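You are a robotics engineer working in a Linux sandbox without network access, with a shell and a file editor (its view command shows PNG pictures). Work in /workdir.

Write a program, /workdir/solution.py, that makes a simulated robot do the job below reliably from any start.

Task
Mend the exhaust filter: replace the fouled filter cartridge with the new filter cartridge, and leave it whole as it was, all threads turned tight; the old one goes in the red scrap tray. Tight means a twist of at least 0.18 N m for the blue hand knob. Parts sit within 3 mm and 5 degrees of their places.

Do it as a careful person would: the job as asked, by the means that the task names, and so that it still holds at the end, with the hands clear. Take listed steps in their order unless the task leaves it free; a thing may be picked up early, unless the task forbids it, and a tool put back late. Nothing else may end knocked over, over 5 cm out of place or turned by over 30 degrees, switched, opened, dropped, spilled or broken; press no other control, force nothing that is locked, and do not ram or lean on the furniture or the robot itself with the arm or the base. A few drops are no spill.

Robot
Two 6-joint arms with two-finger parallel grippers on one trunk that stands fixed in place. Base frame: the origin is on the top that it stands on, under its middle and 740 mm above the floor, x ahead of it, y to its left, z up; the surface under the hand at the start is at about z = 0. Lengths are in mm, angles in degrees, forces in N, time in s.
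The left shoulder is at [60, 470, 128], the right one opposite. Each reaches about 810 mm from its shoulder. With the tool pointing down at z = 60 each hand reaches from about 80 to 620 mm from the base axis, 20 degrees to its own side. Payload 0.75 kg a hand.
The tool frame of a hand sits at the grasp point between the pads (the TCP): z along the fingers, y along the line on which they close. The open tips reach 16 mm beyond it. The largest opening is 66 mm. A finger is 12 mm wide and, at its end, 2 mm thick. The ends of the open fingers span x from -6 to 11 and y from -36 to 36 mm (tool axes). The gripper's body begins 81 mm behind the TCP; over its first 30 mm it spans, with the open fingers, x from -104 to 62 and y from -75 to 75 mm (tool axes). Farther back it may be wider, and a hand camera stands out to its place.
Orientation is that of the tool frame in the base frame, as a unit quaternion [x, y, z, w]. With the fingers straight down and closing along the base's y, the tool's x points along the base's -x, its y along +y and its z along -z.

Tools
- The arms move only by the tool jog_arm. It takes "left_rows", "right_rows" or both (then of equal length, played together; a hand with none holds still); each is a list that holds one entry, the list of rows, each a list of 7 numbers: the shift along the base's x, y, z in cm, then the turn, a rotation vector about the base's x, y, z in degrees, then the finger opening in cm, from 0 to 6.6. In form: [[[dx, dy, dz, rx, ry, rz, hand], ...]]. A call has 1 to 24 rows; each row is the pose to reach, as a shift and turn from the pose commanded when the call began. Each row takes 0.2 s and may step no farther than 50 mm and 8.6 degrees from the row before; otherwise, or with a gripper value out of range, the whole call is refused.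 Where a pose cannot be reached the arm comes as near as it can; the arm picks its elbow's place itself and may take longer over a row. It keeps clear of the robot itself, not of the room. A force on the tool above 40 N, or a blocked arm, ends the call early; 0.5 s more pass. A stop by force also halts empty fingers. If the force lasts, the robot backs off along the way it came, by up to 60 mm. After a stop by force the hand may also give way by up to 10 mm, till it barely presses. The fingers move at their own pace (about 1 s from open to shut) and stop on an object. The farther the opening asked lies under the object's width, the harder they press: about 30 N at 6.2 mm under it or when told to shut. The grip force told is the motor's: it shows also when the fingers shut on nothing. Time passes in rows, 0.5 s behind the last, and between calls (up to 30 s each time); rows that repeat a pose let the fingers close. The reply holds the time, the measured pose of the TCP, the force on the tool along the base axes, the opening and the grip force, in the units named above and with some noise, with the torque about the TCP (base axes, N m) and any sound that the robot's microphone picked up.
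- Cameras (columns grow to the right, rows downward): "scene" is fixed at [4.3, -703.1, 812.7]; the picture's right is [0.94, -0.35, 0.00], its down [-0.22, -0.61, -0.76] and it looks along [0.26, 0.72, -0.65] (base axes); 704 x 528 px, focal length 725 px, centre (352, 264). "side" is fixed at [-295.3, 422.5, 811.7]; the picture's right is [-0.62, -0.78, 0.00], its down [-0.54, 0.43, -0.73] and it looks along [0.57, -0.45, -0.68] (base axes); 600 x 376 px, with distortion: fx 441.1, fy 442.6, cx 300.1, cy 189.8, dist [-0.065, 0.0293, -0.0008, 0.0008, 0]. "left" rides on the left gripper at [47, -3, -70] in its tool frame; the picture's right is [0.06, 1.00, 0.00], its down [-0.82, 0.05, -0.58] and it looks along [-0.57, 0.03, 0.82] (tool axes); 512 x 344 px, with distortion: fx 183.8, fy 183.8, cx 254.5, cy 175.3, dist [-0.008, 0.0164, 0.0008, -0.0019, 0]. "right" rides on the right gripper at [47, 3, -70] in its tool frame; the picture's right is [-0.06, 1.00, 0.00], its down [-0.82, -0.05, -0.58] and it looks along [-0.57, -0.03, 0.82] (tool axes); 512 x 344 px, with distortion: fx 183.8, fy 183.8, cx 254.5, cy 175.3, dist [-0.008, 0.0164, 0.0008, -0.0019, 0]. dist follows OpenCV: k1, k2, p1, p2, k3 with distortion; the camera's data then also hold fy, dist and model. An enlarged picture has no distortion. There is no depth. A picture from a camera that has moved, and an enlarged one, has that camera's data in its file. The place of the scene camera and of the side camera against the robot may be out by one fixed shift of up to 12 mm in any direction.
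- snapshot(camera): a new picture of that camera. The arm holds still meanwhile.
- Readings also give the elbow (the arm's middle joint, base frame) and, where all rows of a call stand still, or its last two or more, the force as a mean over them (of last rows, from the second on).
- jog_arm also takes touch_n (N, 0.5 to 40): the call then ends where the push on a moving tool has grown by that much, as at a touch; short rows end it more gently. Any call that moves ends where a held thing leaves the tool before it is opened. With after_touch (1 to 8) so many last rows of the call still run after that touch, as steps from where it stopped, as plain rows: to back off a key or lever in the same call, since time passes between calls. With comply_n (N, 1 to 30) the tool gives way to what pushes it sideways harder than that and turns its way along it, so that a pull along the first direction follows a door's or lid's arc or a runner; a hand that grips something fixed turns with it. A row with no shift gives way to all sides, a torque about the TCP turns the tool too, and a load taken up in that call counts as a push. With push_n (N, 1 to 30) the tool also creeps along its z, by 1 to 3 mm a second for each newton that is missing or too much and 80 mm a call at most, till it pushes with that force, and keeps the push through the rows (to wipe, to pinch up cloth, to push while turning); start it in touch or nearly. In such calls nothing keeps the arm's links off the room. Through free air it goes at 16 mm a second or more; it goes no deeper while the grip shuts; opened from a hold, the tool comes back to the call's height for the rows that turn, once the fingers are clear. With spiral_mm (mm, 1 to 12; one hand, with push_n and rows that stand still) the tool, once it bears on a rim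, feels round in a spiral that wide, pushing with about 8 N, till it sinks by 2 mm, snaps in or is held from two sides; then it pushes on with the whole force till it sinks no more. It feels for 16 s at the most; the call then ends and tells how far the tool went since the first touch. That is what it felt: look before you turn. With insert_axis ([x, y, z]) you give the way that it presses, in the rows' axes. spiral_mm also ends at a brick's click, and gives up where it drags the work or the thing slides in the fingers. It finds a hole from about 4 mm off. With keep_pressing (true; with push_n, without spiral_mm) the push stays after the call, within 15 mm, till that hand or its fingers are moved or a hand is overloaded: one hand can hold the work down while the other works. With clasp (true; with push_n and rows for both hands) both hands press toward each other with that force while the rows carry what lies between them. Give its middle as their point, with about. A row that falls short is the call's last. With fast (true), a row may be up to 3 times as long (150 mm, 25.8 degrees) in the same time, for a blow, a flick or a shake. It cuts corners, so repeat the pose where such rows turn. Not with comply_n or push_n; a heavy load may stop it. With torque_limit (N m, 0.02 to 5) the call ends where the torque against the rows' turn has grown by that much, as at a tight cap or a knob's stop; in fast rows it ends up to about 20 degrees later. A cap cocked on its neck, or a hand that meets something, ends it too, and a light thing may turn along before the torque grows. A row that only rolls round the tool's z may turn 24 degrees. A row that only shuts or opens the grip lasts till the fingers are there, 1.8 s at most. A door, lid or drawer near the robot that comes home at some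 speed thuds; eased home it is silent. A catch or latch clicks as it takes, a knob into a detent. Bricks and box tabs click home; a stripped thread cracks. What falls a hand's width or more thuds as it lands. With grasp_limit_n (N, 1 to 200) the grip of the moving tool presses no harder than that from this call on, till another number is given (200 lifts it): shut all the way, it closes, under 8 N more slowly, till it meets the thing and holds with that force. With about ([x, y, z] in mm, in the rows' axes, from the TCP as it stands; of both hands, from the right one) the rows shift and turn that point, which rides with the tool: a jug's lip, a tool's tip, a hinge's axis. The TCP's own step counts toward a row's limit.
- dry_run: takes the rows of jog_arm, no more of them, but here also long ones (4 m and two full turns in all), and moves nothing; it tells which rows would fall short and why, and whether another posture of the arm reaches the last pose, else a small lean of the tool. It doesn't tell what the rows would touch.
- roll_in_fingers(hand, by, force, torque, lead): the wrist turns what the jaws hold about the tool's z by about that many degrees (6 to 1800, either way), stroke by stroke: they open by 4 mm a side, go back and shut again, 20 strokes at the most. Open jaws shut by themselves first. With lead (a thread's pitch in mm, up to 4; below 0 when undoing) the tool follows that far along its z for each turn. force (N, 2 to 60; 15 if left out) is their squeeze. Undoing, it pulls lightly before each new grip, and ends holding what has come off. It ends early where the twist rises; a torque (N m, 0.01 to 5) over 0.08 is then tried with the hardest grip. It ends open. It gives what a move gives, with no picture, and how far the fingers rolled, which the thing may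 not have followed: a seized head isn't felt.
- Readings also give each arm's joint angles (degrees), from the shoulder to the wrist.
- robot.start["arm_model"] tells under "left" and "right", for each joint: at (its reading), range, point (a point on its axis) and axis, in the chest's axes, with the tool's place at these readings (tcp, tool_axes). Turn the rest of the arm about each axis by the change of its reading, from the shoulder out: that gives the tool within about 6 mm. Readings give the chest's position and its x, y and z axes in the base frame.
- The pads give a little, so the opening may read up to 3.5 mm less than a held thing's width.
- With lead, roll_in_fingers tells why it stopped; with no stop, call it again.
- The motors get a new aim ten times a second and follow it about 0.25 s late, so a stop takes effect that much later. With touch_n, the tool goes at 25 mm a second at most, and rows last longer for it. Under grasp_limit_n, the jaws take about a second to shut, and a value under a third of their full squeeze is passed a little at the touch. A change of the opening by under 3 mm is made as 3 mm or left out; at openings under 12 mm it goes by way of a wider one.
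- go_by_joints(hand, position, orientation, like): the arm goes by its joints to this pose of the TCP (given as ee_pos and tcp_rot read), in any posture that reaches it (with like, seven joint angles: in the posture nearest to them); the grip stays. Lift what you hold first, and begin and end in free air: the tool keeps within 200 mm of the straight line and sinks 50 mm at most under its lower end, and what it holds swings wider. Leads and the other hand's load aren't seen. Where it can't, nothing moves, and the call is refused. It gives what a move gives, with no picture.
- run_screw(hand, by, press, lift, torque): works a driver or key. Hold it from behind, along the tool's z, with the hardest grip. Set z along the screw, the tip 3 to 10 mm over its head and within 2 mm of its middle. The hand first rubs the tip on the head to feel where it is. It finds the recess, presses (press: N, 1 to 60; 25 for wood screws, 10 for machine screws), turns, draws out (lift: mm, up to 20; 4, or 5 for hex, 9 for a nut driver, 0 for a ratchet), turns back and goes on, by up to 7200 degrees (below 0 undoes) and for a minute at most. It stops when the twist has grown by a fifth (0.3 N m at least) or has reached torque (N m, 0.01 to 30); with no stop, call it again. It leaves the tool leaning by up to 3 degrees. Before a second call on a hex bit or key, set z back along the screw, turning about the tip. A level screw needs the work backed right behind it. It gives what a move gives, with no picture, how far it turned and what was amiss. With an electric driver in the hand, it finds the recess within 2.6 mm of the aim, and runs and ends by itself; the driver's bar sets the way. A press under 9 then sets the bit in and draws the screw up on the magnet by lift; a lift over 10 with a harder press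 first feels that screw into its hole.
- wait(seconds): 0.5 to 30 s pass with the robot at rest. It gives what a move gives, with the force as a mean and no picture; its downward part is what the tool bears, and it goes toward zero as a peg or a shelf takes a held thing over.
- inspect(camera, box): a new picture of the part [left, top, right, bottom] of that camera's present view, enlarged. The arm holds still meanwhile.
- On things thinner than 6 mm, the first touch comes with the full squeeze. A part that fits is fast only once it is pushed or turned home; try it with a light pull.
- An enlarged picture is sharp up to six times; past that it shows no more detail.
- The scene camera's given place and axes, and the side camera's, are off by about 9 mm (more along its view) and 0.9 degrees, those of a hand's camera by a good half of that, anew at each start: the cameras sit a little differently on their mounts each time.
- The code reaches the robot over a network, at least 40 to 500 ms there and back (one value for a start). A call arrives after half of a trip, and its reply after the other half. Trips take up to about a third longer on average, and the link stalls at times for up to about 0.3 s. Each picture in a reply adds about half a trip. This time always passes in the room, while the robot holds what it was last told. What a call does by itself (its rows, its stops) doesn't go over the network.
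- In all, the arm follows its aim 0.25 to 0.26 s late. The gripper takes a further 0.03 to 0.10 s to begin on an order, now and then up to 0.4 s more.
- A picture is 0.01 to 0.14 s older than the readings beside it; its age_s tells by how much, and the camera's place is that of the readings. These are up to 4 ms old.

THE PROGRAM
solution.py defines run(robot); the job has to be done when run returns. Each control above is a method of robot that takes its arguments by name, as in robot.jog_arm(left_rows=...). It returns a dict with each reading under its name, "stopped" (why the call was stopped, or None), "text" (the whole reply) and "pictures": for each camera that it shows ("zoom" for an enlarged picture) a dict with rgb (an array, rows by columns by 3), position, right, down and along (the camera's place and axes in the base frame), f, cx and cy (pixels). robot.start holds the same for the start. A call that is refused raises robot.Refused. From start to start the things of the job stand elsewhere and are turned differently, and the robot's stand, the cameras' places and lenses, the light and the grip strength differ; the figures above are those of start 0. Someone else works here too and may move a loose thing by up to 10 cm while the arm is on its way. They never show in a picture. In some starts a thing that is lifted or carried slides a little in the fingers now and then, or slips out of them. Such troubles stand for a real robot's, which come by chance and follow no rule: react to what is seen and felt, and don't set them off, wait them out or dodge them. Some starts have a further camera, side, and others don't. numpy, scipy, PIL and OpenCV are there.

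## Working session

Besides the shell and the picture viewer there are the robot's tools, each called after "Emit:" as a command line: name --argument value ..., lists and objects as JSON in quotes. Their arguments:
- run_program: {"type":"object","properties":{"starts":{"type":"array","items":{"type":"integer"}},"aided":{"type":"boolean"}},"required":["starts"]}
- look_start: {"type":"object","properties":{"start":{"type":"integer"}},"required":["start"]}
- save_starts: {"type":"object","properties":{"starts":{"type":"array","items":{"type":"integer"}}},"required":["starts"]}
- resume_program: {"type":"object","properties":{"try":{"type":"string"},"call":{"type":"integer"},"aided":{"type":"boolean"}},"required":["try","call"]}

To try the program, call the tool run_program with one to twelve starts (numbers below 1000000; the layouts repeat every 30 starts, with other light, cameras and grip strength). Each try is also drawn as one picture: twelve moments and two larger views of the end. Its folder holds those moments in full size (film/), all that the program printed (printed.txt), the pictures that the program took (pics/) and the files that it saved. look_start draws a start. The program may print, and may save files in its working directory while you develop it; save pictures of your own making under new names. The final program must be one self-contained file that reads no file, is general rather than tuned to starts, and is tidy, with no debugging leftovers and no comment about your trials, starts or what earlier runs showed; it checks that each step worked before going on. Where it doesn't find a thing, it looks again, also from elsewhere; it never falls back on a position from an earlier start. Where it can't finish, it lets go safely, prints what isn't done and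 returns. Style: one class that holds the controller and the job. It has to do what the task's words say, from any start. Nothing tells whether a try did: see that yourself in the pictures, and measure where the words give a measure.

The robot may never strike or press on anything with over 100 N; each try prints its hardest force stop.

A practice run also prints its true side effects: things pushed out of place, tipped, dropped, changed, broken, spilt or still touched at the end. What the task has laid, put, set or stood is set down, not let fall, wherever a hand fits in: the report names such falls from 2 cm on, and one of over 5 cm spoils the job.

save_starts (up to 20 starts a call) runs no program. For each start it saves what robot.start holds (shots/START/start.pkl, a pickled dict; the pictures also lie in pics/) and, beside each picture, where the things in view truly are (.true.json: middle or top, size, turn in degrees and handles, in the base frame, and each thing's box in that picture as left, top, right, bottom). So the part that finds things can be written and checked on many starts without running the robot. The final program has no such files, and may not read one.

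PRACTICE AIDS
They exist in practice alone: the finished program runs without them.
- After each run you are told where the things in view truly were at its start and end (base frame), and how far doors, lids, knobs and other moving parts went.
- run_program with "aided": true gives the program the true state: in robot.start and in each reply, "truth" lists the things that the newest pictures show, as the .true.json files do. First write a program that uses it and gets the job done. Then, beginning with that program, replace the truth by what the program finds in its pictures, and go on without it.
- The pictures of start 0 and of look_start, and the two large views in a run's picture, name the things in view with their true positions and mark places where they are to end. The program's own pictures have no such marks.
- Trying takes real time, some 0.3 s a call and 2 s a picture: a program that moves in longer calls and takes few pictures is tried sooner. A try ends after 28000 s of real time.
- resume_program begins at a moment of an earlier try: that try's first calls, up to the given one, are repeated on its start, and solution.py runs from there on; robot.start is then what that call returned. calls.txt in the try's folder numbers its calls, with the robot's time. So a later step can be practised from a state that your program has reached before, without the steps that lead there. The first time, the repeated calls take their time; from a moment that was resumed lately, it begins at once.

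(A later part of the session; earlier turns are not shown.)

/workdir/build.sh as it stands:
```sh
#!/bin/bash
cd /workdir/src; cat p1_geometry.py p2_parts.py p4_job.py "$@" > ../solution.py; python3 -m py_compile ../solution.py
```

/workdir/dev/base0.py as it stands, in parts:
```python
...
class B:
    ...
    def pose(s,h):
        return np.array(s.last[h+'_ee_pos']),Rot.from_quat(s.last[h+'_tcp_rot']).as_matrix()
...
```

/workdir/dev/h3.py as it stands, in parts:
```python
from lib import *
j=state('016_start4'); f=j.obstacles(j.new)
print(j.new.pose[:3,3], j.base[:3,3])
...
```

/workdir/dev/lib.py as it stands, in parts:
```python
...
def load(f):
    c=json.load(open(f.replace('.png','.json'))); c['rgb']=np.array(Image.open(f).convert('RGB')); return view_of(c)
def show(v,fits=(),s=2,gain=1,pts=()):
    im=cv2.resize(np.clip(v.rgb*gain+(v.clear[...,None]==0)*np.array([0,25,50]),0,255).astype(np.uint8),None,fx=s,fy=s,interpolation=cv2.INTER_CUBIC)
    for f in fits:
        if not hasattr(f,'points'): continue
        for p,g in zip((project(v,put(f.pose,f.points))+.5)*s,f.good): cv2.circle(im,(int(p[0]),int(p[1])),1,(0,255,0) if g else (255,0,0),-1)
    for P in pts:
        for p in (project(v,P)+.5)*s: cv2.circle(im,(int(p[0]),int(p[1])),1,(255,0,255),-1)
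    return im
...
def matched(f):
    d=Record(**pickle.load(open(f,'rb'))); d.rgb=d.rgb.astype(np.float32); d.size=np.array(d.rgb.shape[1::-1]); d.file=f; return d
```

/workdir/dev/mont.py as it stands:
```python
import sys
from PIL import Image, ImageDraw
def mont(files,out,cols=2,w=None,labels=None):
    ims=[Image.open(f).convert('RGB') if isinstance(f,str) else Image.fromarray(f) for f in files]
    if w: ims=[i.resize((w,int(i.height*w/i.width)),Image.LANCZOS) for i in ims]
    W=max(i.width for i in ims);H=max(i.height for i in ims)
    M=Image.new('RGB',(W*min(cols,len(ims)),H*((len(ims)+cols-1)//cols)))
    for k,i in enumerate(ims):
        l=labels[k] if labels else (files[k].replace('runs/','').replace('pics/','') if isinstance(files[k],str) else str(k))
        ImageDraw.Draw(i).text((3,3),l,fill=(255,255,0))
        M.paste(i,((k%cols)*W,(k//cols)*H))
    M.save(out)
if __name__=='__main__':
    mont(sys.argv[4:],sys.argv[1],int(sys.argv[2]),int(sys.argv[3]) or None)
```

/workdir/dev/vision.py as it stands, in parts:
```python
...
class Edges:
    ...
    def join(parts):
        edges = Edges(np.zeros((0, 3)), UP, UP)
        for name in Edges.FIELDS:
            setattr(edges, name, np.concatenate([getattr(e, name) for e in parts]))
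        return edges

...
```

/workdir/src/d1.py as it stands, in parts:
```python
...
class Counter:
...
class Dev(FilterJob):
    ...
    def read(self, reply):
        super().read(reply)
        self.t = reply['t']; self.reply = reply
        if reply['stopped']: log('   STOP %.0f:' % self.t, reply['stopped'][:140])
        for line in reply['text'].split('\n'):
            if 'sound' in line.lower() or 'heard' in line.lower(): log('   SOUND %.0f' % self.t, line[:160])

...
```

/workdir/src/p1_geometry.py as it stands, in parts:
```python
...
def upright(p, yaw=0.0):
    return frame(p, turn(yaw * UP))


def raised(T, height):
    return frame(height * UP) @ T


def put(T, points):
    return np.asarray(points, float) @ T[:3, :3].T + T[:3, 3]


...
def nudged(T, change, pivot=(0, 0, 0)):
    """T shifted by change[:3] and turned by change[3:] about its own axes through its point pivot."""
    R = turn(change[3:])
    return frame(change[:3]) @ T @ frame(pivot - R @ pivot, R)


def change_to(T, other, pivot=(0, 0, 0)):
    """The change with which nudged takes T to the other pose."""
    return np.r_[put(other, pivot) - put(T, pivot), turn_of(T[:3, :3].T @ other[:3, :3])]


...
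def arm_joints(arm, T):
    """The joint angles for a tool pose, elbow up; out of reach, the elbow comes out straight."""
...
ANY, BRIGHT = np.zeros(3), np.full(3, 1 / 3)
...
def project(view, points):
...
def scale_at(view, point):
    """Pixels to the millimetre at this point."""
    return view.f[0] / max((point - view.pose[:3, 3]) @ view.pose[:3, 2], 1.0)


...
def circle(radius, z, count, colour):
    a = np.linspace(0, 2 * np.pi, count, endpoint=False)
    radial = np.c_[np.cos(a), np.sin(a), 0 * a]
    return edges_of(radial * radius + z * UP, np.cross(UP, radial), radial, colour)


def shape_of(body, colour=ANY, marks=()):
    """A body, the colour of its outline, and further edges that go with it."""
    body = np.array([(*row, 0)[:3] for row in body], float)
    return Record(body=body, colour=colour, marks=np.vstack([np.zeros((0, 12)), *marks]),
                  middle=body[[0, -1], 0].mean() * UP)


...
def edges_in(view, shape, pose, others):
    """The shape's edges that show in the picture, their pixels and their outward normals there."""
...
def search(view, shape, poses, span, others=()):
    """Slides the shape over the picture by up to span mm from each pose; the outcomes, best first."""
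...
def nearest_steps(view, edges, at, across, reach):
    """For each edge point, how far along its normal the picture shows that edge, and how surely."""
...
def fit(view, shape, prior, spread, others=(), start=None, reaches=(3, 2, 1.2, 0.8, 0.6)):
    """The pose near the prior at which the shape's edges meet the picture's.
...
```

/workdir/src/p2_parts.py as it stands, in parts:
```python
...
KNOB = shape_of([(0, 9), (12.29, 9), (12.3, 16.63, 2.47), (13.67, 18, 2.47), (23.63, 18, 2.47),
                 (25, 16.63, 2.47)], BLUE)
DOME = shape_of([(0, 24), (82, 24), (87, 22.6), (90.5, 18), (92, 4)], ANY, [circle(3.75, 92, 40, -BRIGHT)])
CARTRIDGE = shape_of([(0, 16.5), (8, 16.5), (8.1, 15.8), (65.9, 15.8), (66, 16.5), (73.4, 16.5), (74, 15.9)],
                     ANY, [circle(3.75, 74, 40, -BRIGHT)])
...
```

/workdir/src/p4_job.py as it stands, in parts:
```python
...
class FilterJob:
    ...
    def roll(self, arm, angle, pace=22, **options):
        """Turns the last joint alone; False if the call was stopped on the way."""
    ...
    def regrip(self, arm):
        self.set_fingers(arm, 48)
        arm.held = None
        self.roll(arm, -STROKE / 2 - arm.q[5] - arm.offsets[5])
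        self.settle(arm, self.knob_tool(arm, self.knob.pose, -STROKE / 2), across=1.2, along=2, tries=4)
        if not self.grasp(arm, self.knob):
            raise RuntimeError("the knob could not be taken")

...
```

```bash
cd /workdir; L(){ cut -c1-150 runs/$1/log.txt | grep -v '^    [a-z~]\|^  File'; }; echo == 0; L 017_start0 | tail -32; echo == 1; L 017_start1 | tail -14; echo == 4; L 017_start4 | tail -28; python3 dev/mont.py v/a.png 1 1400 runs/017_start0/film.png
```

```text
== 0
  v13 CARTRIDGE sup 0.12 d [ -9.98 -14.55  -0.03  -0.07  -0.01  -0.01] at [268.5 105.4  -0. ]
  v14 CARTRIDGE sup 0.77 d [-1.36 -0.71  0.9   0.46 -0.61  0.14] at [178.9 -82.4   0.9]
UNSCREW  call 39 t 120
  settle False 5 [-2.22 -0.35  0.1   0.16 -0.05 -0.  ] z 160
  width 34.6
  settle True 1 [ 0.09  1.16  1.5  -0.02 -0.13  0.41] z 161
  width 34.6
  settle True 2 [-0.67 -0.24  0.29 -0.07  0.03  0.15] z 162
  width 34.6
  press -9 short 8.8 [-0.1   0.1   0.16] F [ -0.2   3.2 -14.9] foot [280.18  33.49 140.6 ]
  settle True 2 [-0.29  0.66  0.21  0.04 -0.01 -0.11] z 163
  width 34.3
  press -9 short 8.8 [0.02 0.   0.19] F [ -1.9   3.3 -14.3] foot [280.58  33.59 141.08]
  settle True 2 [ 0.49  0.17  0.8  -0.17  0.07 -0.1 ] z 164
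  width 34.6
  press -9 short 8.8 [-0.1  -0.01  0.23] F [ -4.8   7.4 -11.4] foot [280.02  33.58 141.92]
  settle True 2 [-0.58 -0.04 -0.26 -0.11 -0.08  0.15] z 164
  width 34.3
  press -9 short 8.8 [-0.1   0.09  0.23] F [ -3.8   6.5 -14.2] foot [279.95  33.75 143.55]
  settle True 1 [ 0.99 -0.23  0.83 -0.17  0.07 -0.21] z 165
  width 34.6
  press -9 short 4.5 [-0.21  0.11  4.54] F [-0.8  1.8 -1.2] foot [279.92  33.46 148.4 ]
  settle True 2 [-0.86  0.17 -0.84  0.19  0.05  0.25] z 166
  width 33.8
  press -9 short 4.1 [-1.63 -1.09  4.92] F [-1.   3.9 -1.8] foot [278.07  32.93 149.09]
   SOUND 248 heard: thud
  settle True 3 [-0.09  1.07 -1.46  0.27 -0.36 -0.01] z 167
  width 0.0
Traceback (most recent call last):
RuntimeError: the knob could not be taken
== 1
  settle True 4 [-0.19 -0.48 -0.1   0.09 -0.12  0.07] z 162
  width 34.3
  press -9 short 8.1 [-0.27 -0.15  0.9 ] F [ -1.7  -1.7 -23.3] foot [233.86 -23.81 142.48]
  settle False 5 [ 0.12  1.22  3.24 -0.14  0.14 -0.05] z 163
  width 34.3
  press -9 short 8.8 [0.01 0.04 0.17] F [ -2.1  -3.8 -18.6] foot [234.01 -23.6  140.63]
  settle True 3 [-0.66  0.4   1.69 -0.3   0.16 -0.15] z 164
  width 34.6
  press -9 short 3.4 [-1.22 -1.21  5.6 ] F [ -3.1  -4.1 -18.7] foot [233.38 -24.39 148.56]
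   STOP 182: stopped in row 4 (right hand): the held thing left the tool; the commanded pose is now the measured one
Traceback (most recent call last):
LookupError: the knob has slipped
== 4
  settle True 4 [-0.05 -0.19 -0.88  0.02  0.15 -0.1 ] z 132
  press 0 short 3.3 [-1.06 -0.76  3.32] F [ 0.8 -2.  11.1] foot [280.22  31.03  49.22]
  press 6 short 7.9 [-0.78 -1.09  1.86] F [ 0.1  0.4 13.1] foot [280.87  30.07  47.76]
  v38 DOME sup 0.63 d [ 0.61  0.78  1.58  1.19 -0.94  0.02] at [282.2  31.8  49.4]
PICK  call 218 t 393 knob
  plan knob left [144.46  78.37  22.  ] tilt 0 yaw 45
  v39 KNOB sup 0.97 d [ 0.67 -0.22  1.03  0.11 -0.24  0.18] at [145.2  78.1   1. ]
  settle True 1 [-0.62  1.27 -0.9  -0.01 -0.21 -0.36] z 52
  v40 KNOB sup 0.98 d [-0.17 -0.1   0.22 -0.23 -0.37  0.09] at [145.   77.9   1.3]
  settle False 4 [ 0.87 -2.54  1.88  0.37  0.3   0.14] z 23
  width 34.5
  v41 KNOB sup 0.90 d [ 2.87 -2.22  0.98 -0.78  0.07  2.31] at [147.7  72.7 185.9]
SCREW  call 232 t 414 left
  v42 BASE sup 0.89 d [-1.12  0.51 -0.24 -0.25 -0.15 -0.09] at [280.3  31.7  -0.2]
  v43 KNOB sup 0.94 d [ 1.32 -0.33 -0.25  0.66  0.82  0.25] at [283.6  32.3 160.1]
  settle True 1 [-0.44  0.17 -0.68 -0.28 -0.15 -0.36] z 181
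  settle True 1 [-0.42  0.13 -1.26  0.12 -0.05 -0.17] z 178
  press 5 short 5.4 [-0.28  0.08  0.41] F [ 3.4 -5.6  9.3] foot [279.85  31.94 145.14]
  press -9 short 8.8 [ 0.09 -0.08  0.18] F [ -2.1   3.6 -19.4] foot [279.11  31.89 143.38]
  settle True 4 [ 0.42 -0.94  0.34 -0.06  0.17  0.12] z 165
  width 34.5
  settle True 2 [-0.45 -0.04 -0.42 -0.04 -0.15  0.04] z 164
  width 33.7
  settle True 2 [ 0.12  0.46  0.41 -0.3   0.07 -0.19] z 163
  width 34.5
  settle True 2 [-0.64  0.46 -0.15  0.05 -0.06 -0.34] z 163
  width 33.4
TIGHTEN  call 270 t 483 left
```

View /workdir/v/a.png

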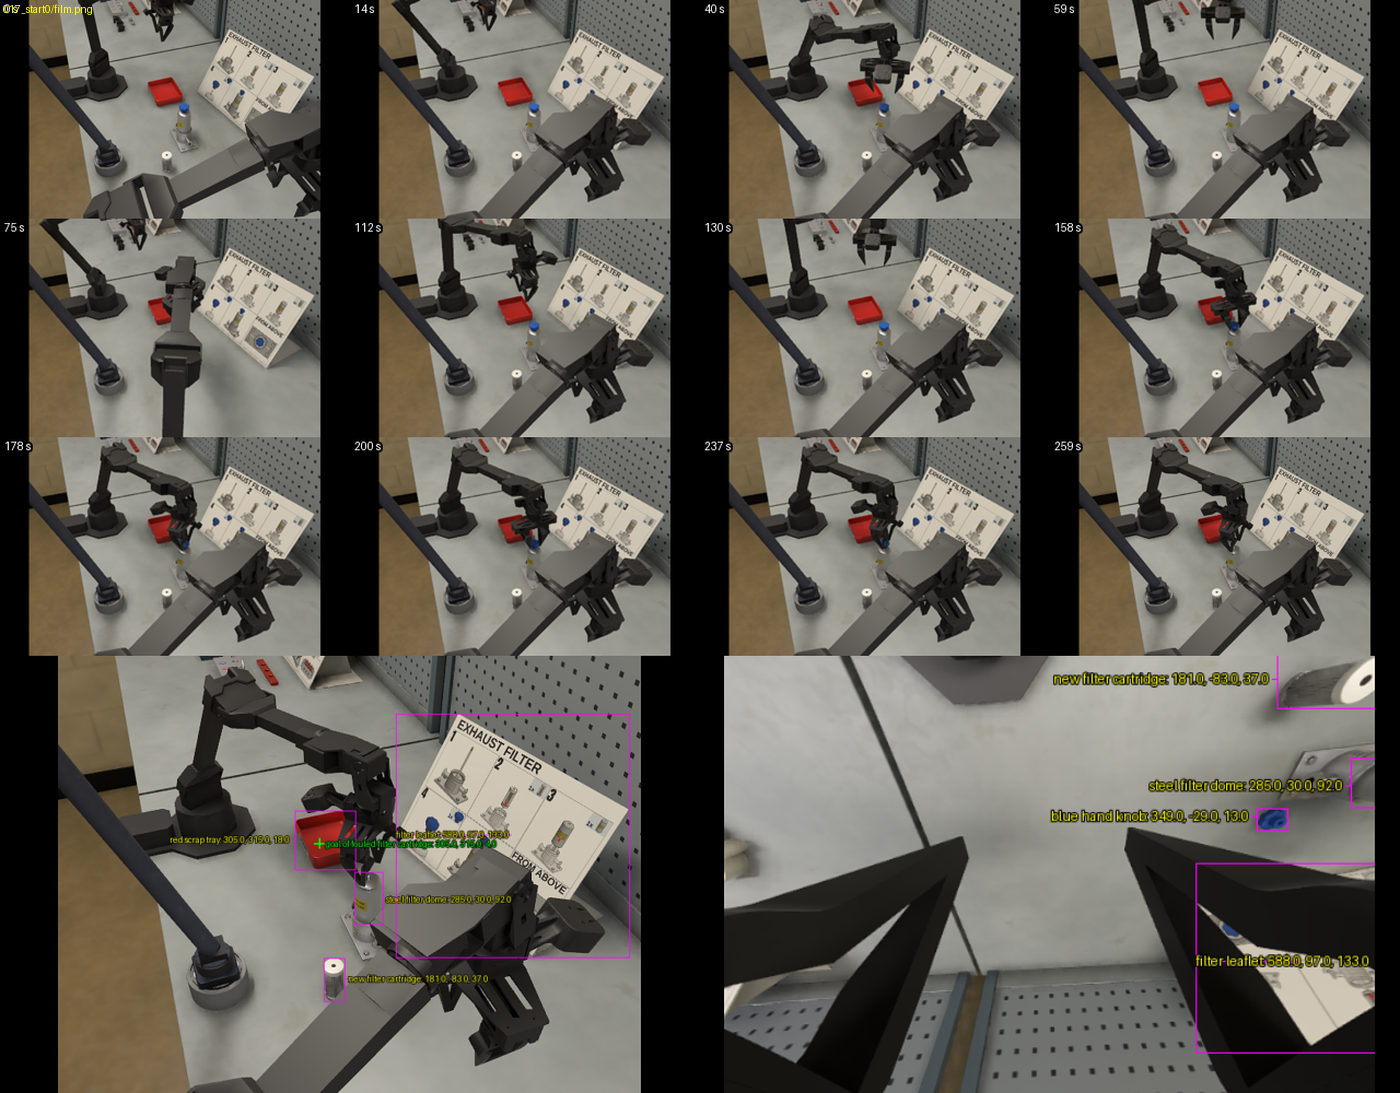

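```bash
cd /workdir; cat > src/r2.py <<'E'


def restore(robot, path):
    j = Dev(Counter(robot, int(path.split('_')[-1][:-4])))
    keep = j.robot
    j.__dict__.update(pickle.load(open('/workdir/runs/' + path, 'rb')))
    j.robot = keep
    for p in j.parts: p.shape = {'knob': KNOB, 'dome': DOME}.get(p.name, CARTRIDGE)
    return j


def run(robot):
    j = restore(robot, '017_start4/state_tighten_270.pkl')
    arm = j.arms[0]
    high = 0
    for stroke in range(4):
        j.regrip(arm)
        out = []
        while arm.q[5] < 150:
            step = 15 if abs(arm.torque[2]) < 0.15 else 5
            j.roll(arm, step, 5)
            out.append('%.0f:%.2f/%.1f' % (arm.q[5], arm.torque[2], arm_joints(arm, arm.command)[5] - arm.q[5]))
            high += abs(arm.torque[2]) > 0.15
            if high > 30 or arm_joints(arm, arm.command)[5] > 165: break
        print(' '.join(out), arm.width)
        j.knob.pose = raised(j.knob.pose, -0.8)
        if high > 30: break
    print(j.reply['text'])
E
./build.sh d1.py r2.py
```

```text
(no output)
```

Emit:
resume_program --try "017_start4" --call 270

```text
start 4: the program ran to its end; ended at 577 s after 83 calls; force stops 0; side effects: wf knob is still touched; picture: runs/018_start4/film.png
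truly, at the start (base frame, mm): new filter cartridge middle [358.0, 94.0, 37.0], turned -144.0 degrees; steel filter dome middle [285.0, 30.0, 92.0], turned -90.0 degrees; blue hand knob middle [285.0, 30.0, 150.0], turned -90.0 degrees; scrap top [305.0, 315.0, 4.0], turned -90.0 degrees; red scrap tray middle [305.0, 315.0, 18.0], turned -90.0 degrees; filter leaflet middle [610.0, 127.0, 133.0], turned -99.0 degrees
truly, at the end (base frame, mm): new filter cartridge middle [285.0, 30.0, 83.0], turned 169.0 degrees; steel filter dome middle [285.0, 31.0, 92.0], turned -40.0 degrees; blue hand knob middle [285.0, 30.0, 150.0], turned -39.0 degrees; fouled filter cartridge middle [310.0, 317.0, 41.0], turned -94.0 degrees; scrap top [305.0, 315.0, 4.0], turned -90.0 degrees; red scrap tray middle [305.0, 315.0, 18.0], turned -90.0 degrees; filter leaflet middle [610.0, 127.0, 133.0], turned -99.0 degrees
-147:0.04/0.9 -132:-0.01/0.9 -117:0.06/1.1 -102:0.04/1.0 -86:0.06/0.7 -71:0.01/0.6 -56:0.04/0.4 -41:0.07/0.3 -26:0.05/0.3 -11:0.05/0.1 4:0.02/-0.0 19:0.04/0.3 34:0.03/0.0 49:0.08/0.2 64:0.05/0.0 79:0.04/0.4 94:0.05/0.2 109:0.03/0.1 124:0.07/0.6 139:0.00/0.5 154:0.07/0.6 34.5
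-147:0.03/0.9 -131:0.03/0.5 -117:0.04/0.8 -102:0.05/0.8 -87:0.02/0.8 -71:0.05/0.7 -56:0.07/0.7 -41:0.01/0.0 -26:0.02/0.1 -11:0.02/0.6 4:0.06/0.0 19:0.03/0.2 34:0.02/-0.0 49:0.05/0.4 64:0.01/0.1 79:0.05/0.1 93:0.16/1.1 97:0.30/1.8 101:0.36/3.0 106:0.49/3.5 110:0.62/4.0 115:0.75/4.7 119:0.82/5.4 123:0.96/5.8 128:0.87/5.8 134:0.82/5.1 140:0.64/4.3 143:0.84/5.8 148:0.94/6.4 155:0.66/4.5 32.8
-150:0.49/4.0 -145:0.52/4.2 -140:0.47/3.8 -134:0.41/2.9 -129:0.39/3.3 -125:0.53/3.9 -120:0.52/4.2 -114:0.40/3.4 -108:0.31/2.6 -104:0.48/3.5 -100:0.59/4.3 -94:0.47/3.5 -89:0.43/3.2 -84:0.42/2.9 -80:0.55/4.0 -75:0.48/3.9 -69:0.52/3.3 33.7
t: 576.5
left_ee_pos: [293.9, 28.2, 160.6]
left_tcp_rot: [-0.069, 0.997, -0.043, -0.001]
left_force: [9.2, -13.9, -2.7]
left_wrist_torque: [0.07, -0.13, 0.52]
left_gripper_width: 33.7
left_grip_force: 19.6
left_joint angles: [61.2, 25.9, 0.0, 66.4, 2.2, 83.2, 68.9]
left_elbow: [149.0, 308.1, 371.9]
right_ee_pos: [227.8, -400.3, 302.2]
right_tcp_rot: [-0.009, 1.0, 0.009, 0.009]
right_force: [-0.2, -0.7, -0.2]
right_wrist_torque: [0.01, 0.02, -0.01]
right_gripper_width: 66.0
right_grip_force: 0.1
right_joint angles: [21.8, -32.2, 0.0, 105.1, 0.7, 105.9, 21.0]
right_elbow: [-42.0, -511.0, 414.0]
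left joints allow a turn about the tool's z of: [240.0, -110.0]
chest position: [0.2, 0.1, 128.0]
chest axes: [[1.0, 0.0, -0.0001], [0.0, 1.0, 0.0], [0.0001, 0.0, 1.0]]
```

```bash
cd /workdir; python3 - <<'E'
s=open('src/r2.py').read()
a=s.index('    high = 0')
s=s[:a]+'''    for stroke in range(4):
        j.regrip(arm)
        out = []
        while arm.q[5] < 100:
            ok = j.roll(arm, 60, 3, torque_limit=0.15)
            out.append('%.0f:%.2f/%.1f' % (arm.q[5], arm.torque[2], arm_joints(arm, arm.command)[5] - arm.q[5]))
            if not ok: print(j.reply['stopped']); break
        print(' '.join(out), arm.width)
        j.knob.pose = raised(j.knob.pose, -0.8)
        if not ok: break
    for i in range(3):
        j.read(robot.wait(seconds=0.5)); print(arm.q[5], arm.torque)
    for i in range(3):
        j.roll(arm, 2, 1); print(arm.q[5], arm.torque)
'''
open('src/r2.py','w').write(s)
E
./build.sh d1.py r2.py
```

```text
(no output)
```

Emit:
resume_program --try "017_start4" --call 270

```text
start 4: the program ran to its end; ended at 549 s after 25 calls; force stops 0; side effects: wf knob is still touched; picture: runs/019_start4/film.png
truly, at the start (base frame, mm): new filter cartridge middle [358.0, 94.0, 37.0], turned -144.0 degrees; steel filter dome middle [285.0, 30.0, 92.0], turned -90.0 degrees; blue hand knob middle [285.0, 30.0, 150.0], turned -90.0 degrees; scrap top [305.0, 315.0, 4.0], turned -90.0 degrees; red scrap tray middle [305.0, 315.0, 18.0], turned -90.0 degrees; filter leaflet middle [610.0, 127.0, 133.0], turned -99.0 degrees
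truly, at the end (base frame, mm): steel filter dome middle [285.0, 31.0, 92.0], turned -44.0 degrees; blue hand knob middle [285.0, 30.0, 150.0], turned -15.0 degrees; fouled filter cartridge middle [310.0, 317.0, 41.0], turned -94.0 degrees; scrap top [305.0, 315.0, 4.0], turned -90.0 degrees; red scrap tray middle [305.0, 315.0, 18.0], turned -90.0 degrees; filter leaflet middle [610.0, 127.0, 133.0], turned -99.0 degrees
-102:0.04/0.8 -41:0.07/0.3 19:0.08/0.1 79:0.06/0.2 139:0.07/0.7 34.5
stopped in row 13 (left hand): the torque grew by the amount asked; the commanded pose is now the measured one
-102:0.05/1.0 -41:0.04/0.2 19:0.03/0.2 79:0.03/0.1 115:-0.08/0.1 33.5
114.8645519233874 [-0.16 -0.11 -0.1 ]
114.90687267842812 [-0.11 -0.05 -0.05]
114.90687267842812 [-0.07 -0.05 -0.08]
114.90687267842812 [0.28 0.14 0.13]
115.78464858743446 [ 0.24 -0.02  0.28]
117.85616856967864 [0.15 0.01 0.33]
```

```bash
cd /workdir; ls runs/01[67]*/m*.pkl | wc -l; cat > dev/h4.py <<'E'
from lib import *
import cv2
a=load('/workdir/runs/009_start6/pics/090_zoom.png'); b=load('/workdir/runs/010_start6/pics/136_zoom.png'); 
c=matched('/workdir/runs/017_start6/m016.pkl'); 
fs=[f for f in sorted(glob.glob('/workdir/runs/017_start6/m*.pkl'))]
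D=[matched(f) for f in fs]
print([(d.file[-7:-4],d.name[0],d.held and d.held[0],round(d.fit[2,3])) for d in D])
pick=[d for d in D if d.name=='DOME'][:1]+[d for d in D if d.name=='DOME' and not d.held][3:4]+[d for d in D if d.name=='CARTRIDGE' and not d.held][-1:]+[d for d in D if d.name=='CARTRIDGE' and d.held][3:4]
mont([show(a,s=3,gain=1.7)[480:1000,560:1300],show(b,s=2,gain=1.7)[250:688,400:1024]]+[show(d,s=2)[100:688,150:880] for d in pick],'/workdir/v/a.png',3,520)
E
cd dev; python3 h4.py
```

```text
117
[('013', 'C', None, 2), ('014', 'K', 'k', 189), ('015', 'K', 'k', 43), ('016', 'D', None, 49), ('017', 'D', None, 50), ('018', 'D', 'd', 160), ('019', 'D', 'd', 38), ('020', 'C', None, 49), ('021', 'C', None, 49), ('022', 'C', 'f', 164), ('023', 'C', 'f', 42), ('024', 'C', None, 2), ('025', 'C', None, 3), ('026', 'C', 'n', 165), ('027', 'B', 'n', 0), ('028', 'C', 'n', 158), ('029', 'C', 'n', 86), ('030', 'C', 'n', 49), ('031', 'D', None, 3), ('032', 'D', None, 3), ('033', 'D', 'd', 165), ('034', 'B', 'd', 0), ('035', 'D', 'd', 156), ('036', 'D', 'd', 70), ('037', 'D', 'd', 49), ('038', 'K', None, 2), ('039', 'K', None, 2), ('040', 'K', 'k', 189), ('041', 'B', 'k', 0), ('042', 'K', 'k', 160)]
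```

View /workdir/v/a.png

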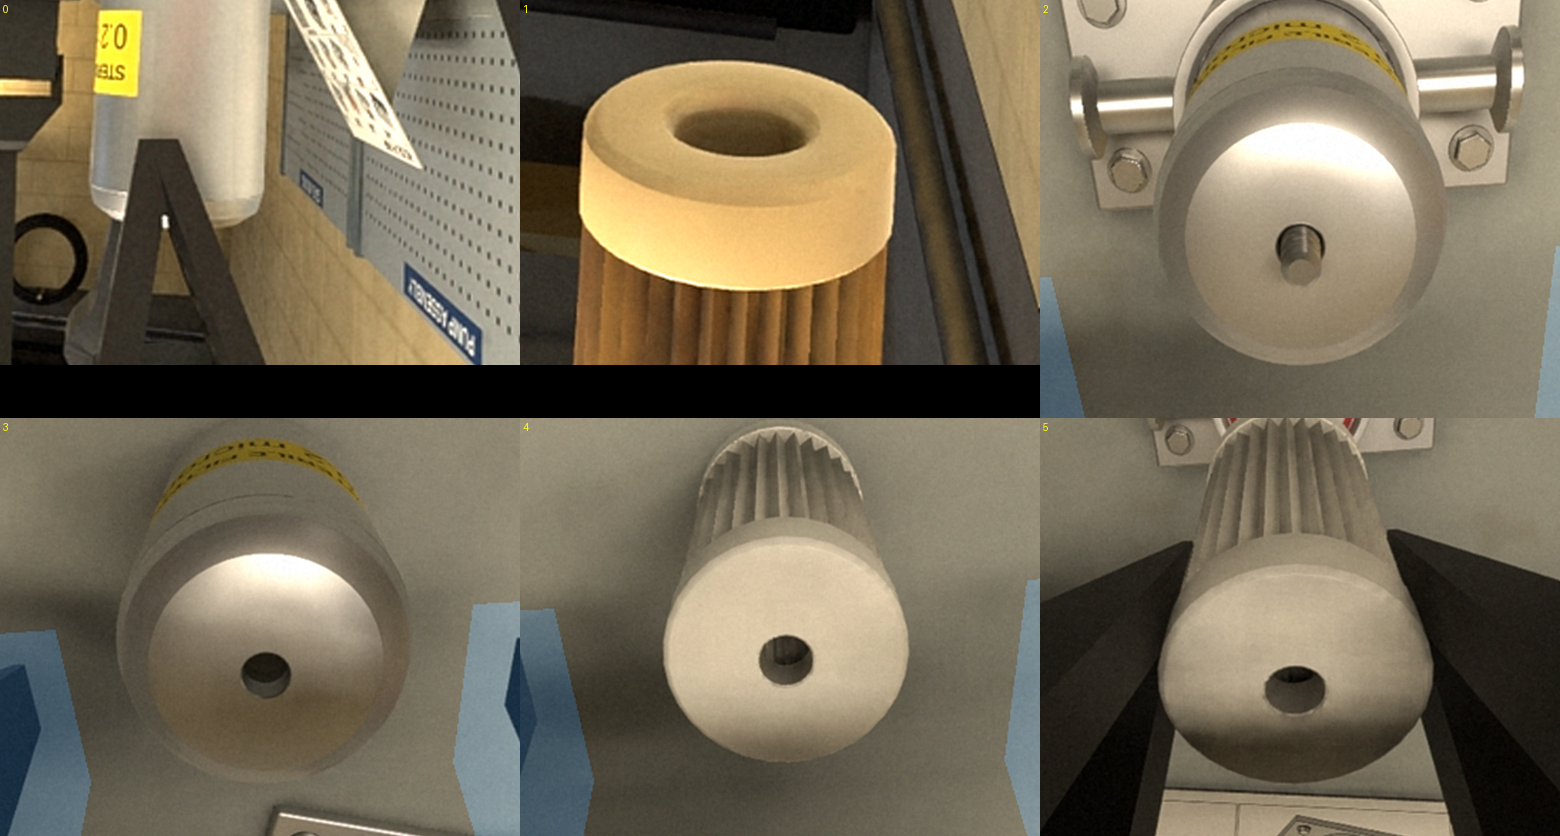

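```bash
cd /workdir; cat > dev/h5.py <<'E'
from lib import *
def dome(p): return shape_of([(0,p[0]),(p[1],p[0]),(p[2],p[3]),(p[6],p[4])],ANY,[circle(p[5],p[6],40,-BRIGHT),circle(p[4],p[6],70,ANY)])
def cart(p): return shape_of([(0,p[0]-.8),(.8,p[0]),(p[1],p[0]),(p[1]+.1,p[2]),(p[3]-.1,p[2]),(p[3],p[0]),(p[4],p[0]),(p[7],p[5])],ANY,[circle(p[6],p[7],40,-BRIGHT)])
which=sys.argv[1]
make,p0,sig={'DOME':(dome,[24.3,84,89,22.3,18,3.75,92],[.5,3,1,1,1,.5,.5]),'CARTRIDGE':(cart,[16.6,8,15.8,66,73.2,15.9,3.75,74],[.5,2,1,2,.5,.5,.5,.5])}[which]
p0=np.array(p0,float); p=p0.copy()
D=[d for d in map(matched,sorted(glob.glob('/workdir/runs/01[67]*/m*.pkl'))) if d.name==which]
keep=[]
for d in D:
    z=d.fit[2,3]; onrod=norm((d.fit-d.base)[:2,3])<8
    d.z=46 if onrod and z<52 else 0 if z<6 and not d.held else None
    d.T=d.fit if d.z is None else upright([*d.fit[:2,3],d.z]); d.T0=d.T
    if '016_start4' in d.file and which=='CARTRIDGE': continue
    d.others=list(d.others)+([(shape_of([(56,3),(148.5,3)]),d.base)] if onrod else [])
    keep.append(d)
D=keep
for it in range(5):
    S=make(p); H=np.diag(1/np.square(sig)); g=H@(p0-p); sup=[];dz=[]
    for d in D:
        sp=np.array((3,3,4,3,3,20) if d.z is None else (4,4,1,.7,.7,20) if not d.held else (3,3,1,2,2,20))
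        if it==0: d.T=search(d,S,[d.T],5,d.others)[0].pose
        r=fit(d,S,d.T0,sp,d.others,start=d.T,reaches=(1.5,1,.7) if it==0 else (.7,.5)); d.T=r.pose; d.r=r; sup.append(r.support)
        if r.support<.55: continue
        if d.z is not None: dz.append(r.pose[2,3]-d.z)
        e,at,ac=edges_in(d,S,d.T,d.others); sc=scale_at(d,put(d.T,S.middle))
        found,trust=nearest_steps(d,e,at,ac,max(2,.6*sc))
        def prof(S): return np.vstack([S.body[:,:2]]),S.marks
        B=S.body[:,:2]; rz=np.c_[e[:,2],np.hypot(e[:,0],e[:,1])]; rad=e[:,:2]/rz[:,1:]
        ishole=(e[:,9]<0)
        seg=np.diff(B,axis=0); t=np.clip(np.einsum('nkj,kj->nk',rz[:,None]-B[:-1],seg)/(seg**2).sum(1),0,1)
        k=norm(B[:-1]+t[...,None]*seg-rz[:,None],axis=-1).argmin(1); tt=t[np.arange(len(k)),k][:,None]
        def pts(p):
            S2=make(p); B2=S2.body[:,:2]; q=B2[k]*(1-tt)+B2[k+1]*tt
            q[ishole]=(S2.marks[0,2],S2.marks[0,0]); return np.c_[rad*q[:,1:],q[:,0]]
        f=lambda p,x: np.sum(project(d,put(nudged(d.T,x,S.middle),pts(p)))*ac,-1)
        f0=f(p,np.zeros(6))
        Jp=np.column_stack([(f(p+.01*v,np.zeros(6))-f0)/.01 for v in np.eye(len(p))]); Jx=np.column_stack([(f(p,.01*v)-f0)/.01 for v in np.eye(6)])
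        w=.05*trust/(1+(found/1.0)**2)**2
        x=change_to(d.T0,d.T,S.middle); A=Jx.T*w@Jx+np.diag(1/sp**2.); b=Jx.T*w@found-x/sp**2.; C=Jp.T*w@Jx
        H+=Jp.T*w@Jp-C@inv(A)@C.T; g+=Jp.T*w@found-C@inv(A)@b
    p=p+np.linalg.solve(H,g); print(p,'sup',np.percentile(sup,[5,25,50]).round(2),'dz',np.round([np.mean(dz),np.std(dz)],2))
print(np.sqrt(np.diag(inv(H))))
o=np.argsort(sup); mont([show(D[i],[D[i].r],s=1) for i in o[[0,1,2,3,len(o)//2,-1]]],'/workdir/v/%s.png'%which[0],3,512,labels=[D[i].file[14:]+' %.2f'%sup[i] for i in o[[0,1,2,3,len(o)//2,-1]]])
E
cd dev; python3 h5.py DOME & python3 h5.py CARTRIDGE > c.txt; wait; cat c.txt; cd ..; python3 dev/mont.py v/a.png 1 0 v/D.png v/C.png
```

```text
[24.46 84.   89.   22.67 18.21  3.79 92.14] sup [0.48 0.59 0.72] dz [1.18 0.44]
[24.44 83.8  88.9  22.78 18.24  3.79 92.12] sup [0.45 0.57 0.72] dz [0.25 0.41]
[24.41 83.71 88.86 22.83 18.24  3.78 92.14] sup [0.47 0.6  0.73] dz [0.17 0.42]
[24.39 83.7  88.87 22.85 18.23  3.77 92.17] sup [0.48 0.59 0.73] dz [0.19 0.43]
[24.38 83.7  88.88 22.86 18.23  3.77 92.18] sup [0.49 0.59 0.74] dz [0.17 0.43]
[0.08 0.43 0.29 0.11 0.07 0.06 0.28]
[16.71  8.17 16.02 65.8  73.55 16.04  3.73 74.28] sup [0.62 0.74 0.77] dz [1.42 0.96]
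[16.71  8.36 16.12 65.67 73.55 16.    3.69 74.33] sup [0.66 0.79 0.83] dz [0.26 1.09]
[16.71  8.53 16.18 65.62 73.55 15.98  3.67 74.35] sup [0.66 0.79 0.85] dz [0.22 1.1 ]
[16.7   8.69 16.21 65.6  73.55 15.96  3.67 74.37] sup [0.62 0.78 0.81] dz [0.2  1.11]
[16.7   8.82 16.24 65.57 73.56 15.96  3.66 74.38] sup [0.59 0.76 0.81] dz [0.2 1.1]
[0.04 0.99 0.05 0.29 0.23 0.12 0.03 0.24]
```

View /workdir/v/a.png

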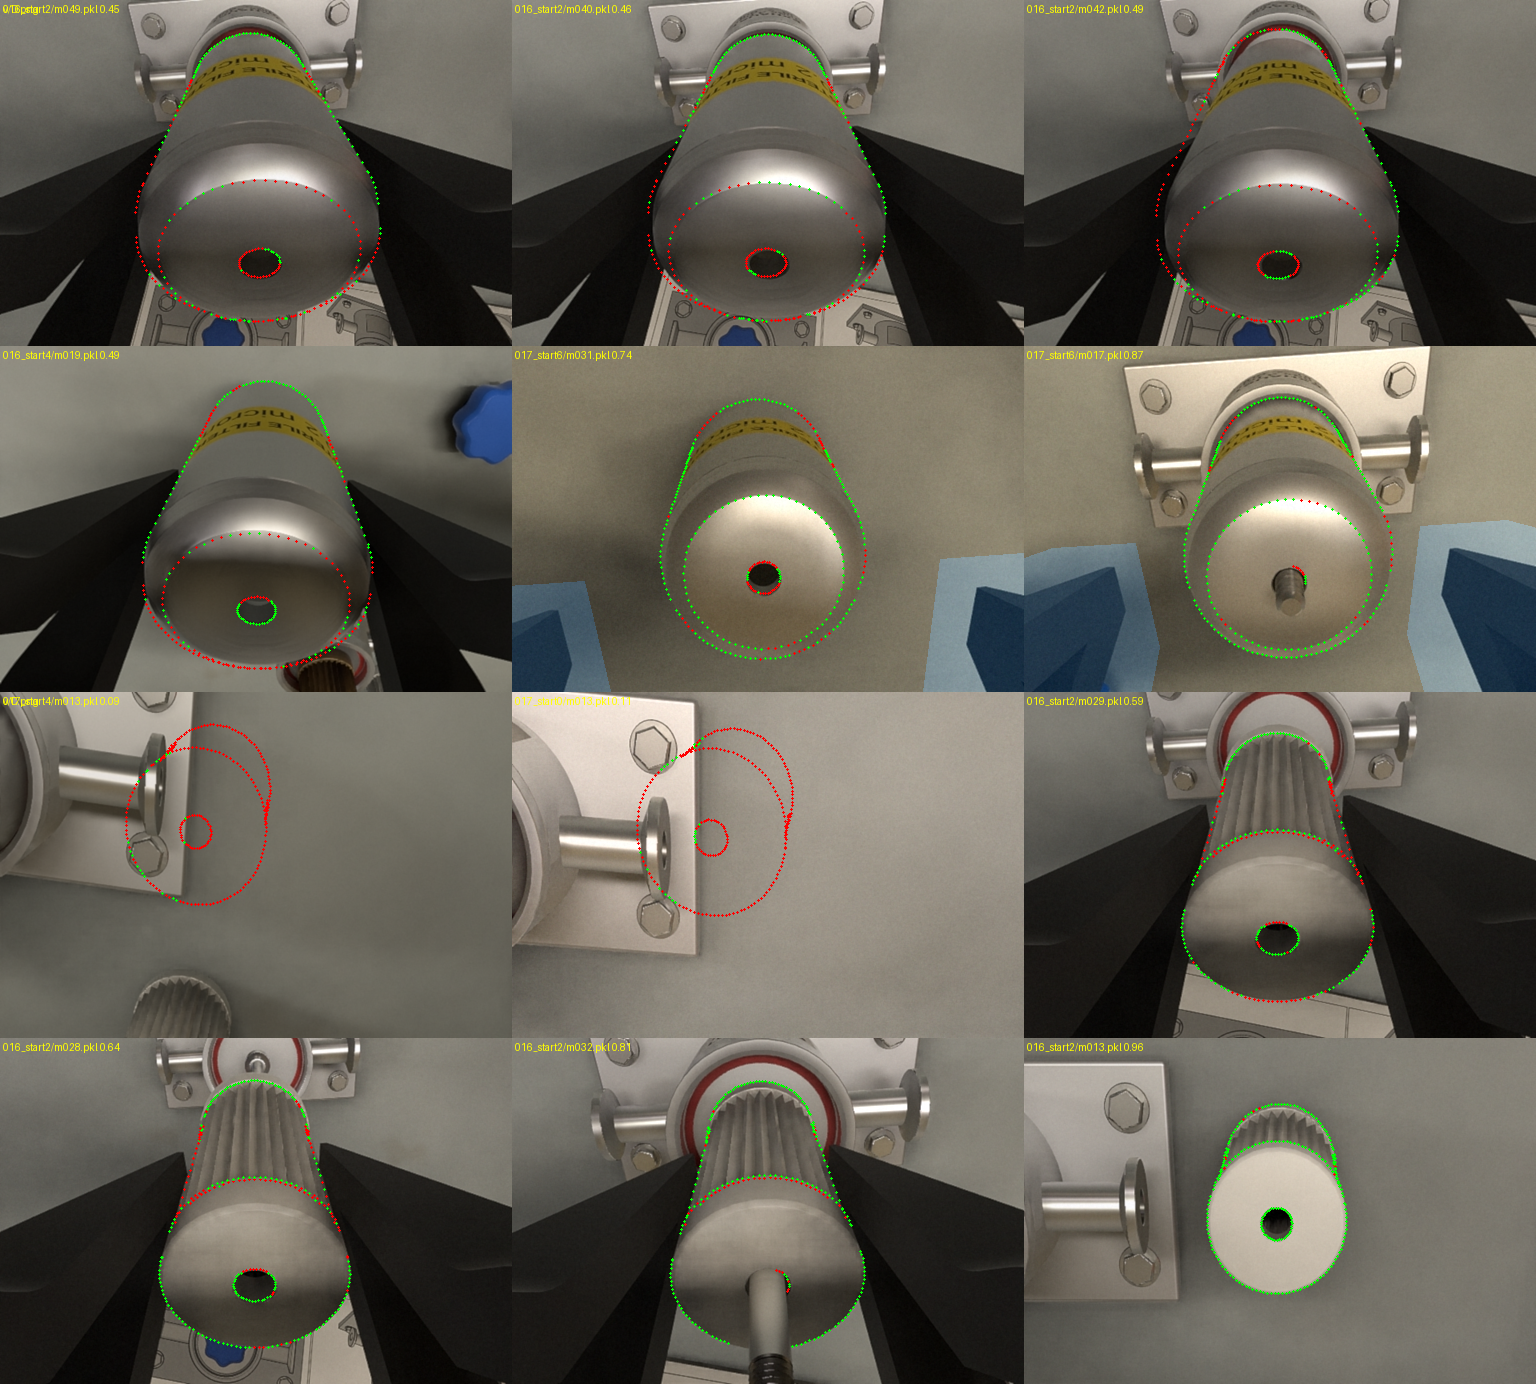

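```bash
cd /workdir/dev; python3 - <<'E'
s=open('h5.py').read()
s=s.replace("def dome(p): return shape_of([(0,p[0]),(p[1],p[0]),(p[2],p[3]),(p[6],p[4])],ANY,[circle(p[5],p[6],40,-BRIGHT),circle(p[4],p[6],70,ANY)])",
"def dome(p): return shape_of([(0,p[8]),(p[1],p[0]),(p[2],p[3]),(p[7],p[4]),(p[6],p[5])],ANY,[circle(p[5],p[6],40,-BRIGHT),circle(p[4]+.1,p[7]+.1,70,ANY)])")
s=s.replace("[24.3,84,89,22.3,18,3.75,92],[.5,3,1,1,1,.5,.5]","[24,82,87,22.6,18,3.7,92,90.7,24],[.2,3,2,1,1,.5,.1,2,.3]")
s=s.replace("d.z=46 if","d.z=46.5 if").replace("(4,4,1,.7,.7,20) if not d.held else (3,3,1,2,2,20)","(4,4,3,.7,.7,20) if not d.held else (3,3,3,2,2,20)")
s=s.replace("d.T=d.fit if d.z is None else upright([*d.fit[:2,3],d.z]); d.T0=d.T","d.T=d.fit; d.T0=d.fit if d.z is None else upright([*d.fit[:2,3],d.z])")
s=s.replace("    if it==0: d.T=search(d,S,[d.T],5,d.others)[0].pose\n    ","").replace("range(5)","range(7)")
s=s.replace("[16.6,8,15.8,66,73.2,15.9,3.75,74],[.5,2,1,2,.5,.5,.5,.5]","[16.5,8,16,65.5,73.2,15.8,3.65,74],[.05,2,1,2,.5,.5,.5,.1]")
s=s.replace("dz.append(r.pose[2,3]-d.z)","dz.append(r.pose[2,3]-d.z); d.dz=dz[-1]")
s+="print([(d.file[20:-4].replace('art','').replace('/m',':'),int(d.z),bool(d.held)*1,round(d.dz,1)) for d in D if hasattr(d,'dz')])"
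open('h5.py','w').write(s)
E
python3 h5.py DOME | tail -4 & python3 h5.py CARTRIDGE > c.txt; wait; tail -4 c.txt | sed 's/np.float64//g'
```

```text
[24.22 82.68 87.76 22.74 18.02  3.83 92.02 91.   24.22] sup [0.68 0.79 0.82] dz [1.64 0.43]
[24.22 82.67 87.77 22.74 18.02  3.84 92.02 90.99 24.22] sup [0.68 0.79 0.82] dz [1.64 0.43]
[0.1  0.33 0.15 0.11 0.08 0.04 0.1  0.12 0.12]
[('2:016', 46, 0, np.float64(1.1)), ('2:017', 46, 0, np.float64(2.0)), ('2:035', 0, 0, np.float64(1.4)), ('2:036', 0, 0, np.float64(1.8)), ('2:041', 46, 1, np.float64(1.4)), ('2:044', 46, 1, np.float64(1.5)), ('2:046', 46, 1, np.float64(1.4)), ('2:048', 46, 1, np.float64(1.3)), ('2:050', 46, 1, np.float64(1.5)), ('2:052', 46, 1, np.float64(1.4)), ('4:016', 46, 0, np.float64(1.3)), ('4:017', 46, 0, np.float64(1.8)), ('4:017', 46, 0, np.float64(1.3)), ('4:018', 46, 0, np.float64(2.1)), ('4:032', 0, 0, np.float64(2.2)), ('4:033', 0, 0, np.float64(3.1)), ('4:038', 46, 1, np.float64(1.7)), ('6:016', 46, 0, np.float64(1.5)), ('6:017', 46, 0, np.float64(2.0)), ('6:031', 0, 0, np.float64(1.3)), ('6:032', 0, 0, np.float64(1.4)), ('6:037', 46, 1, np.float64(1.6))]
[16.55  8.62 16.32 65.02 73.3  15.88  3.65 74.01] sup [0.62 0.75 0.77] dz [1.19 0.96]
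[16.55  8.34 16.38 65.07 73.29 15.87  3.65 74.01] sup [0.65 0.77 0.8 ] dz [1.21 0.97]
[0.04 0.97 0.05 0.17 0.13 0.12 0.03 0.1 ]
[('2:013', 0, 0, (1.2)), ('2:020', 46, 0, (-1.5)), ('2:021', 46, 0, (-1.6)), ('2:024', 0, 0, (1.7)), ('2:025', 0, 0, (2.2)), ('2:030', 46, 1, (1.6)), ('2:032', 46, 1, (1.7)), ('2:034', 46, 1, (1.2)), ('0:014', 0, 0, (0.2)), ('1:013', 0, 0, (0.8)), ('4:014', 0, 0, (1.1)), ('4:021', 46, 0, (1.2)), ('4:022', 46, 0, (1.8)), ('4:025', 0, 0, (1.2)), ('4:026', 0, 0, (1.8)), ('4:031', 46, 1, (1.9)), ('6:013', 0, 0, (1.6)), ('6:020', 46, 0, (1.4)), ('6:021', 46, 0, (1.4)), ('6:024', 0, 0, (1.7)), ('6:025', 0, 0, (2.0)), ('6:030', 46, 1, (2.2))]
```

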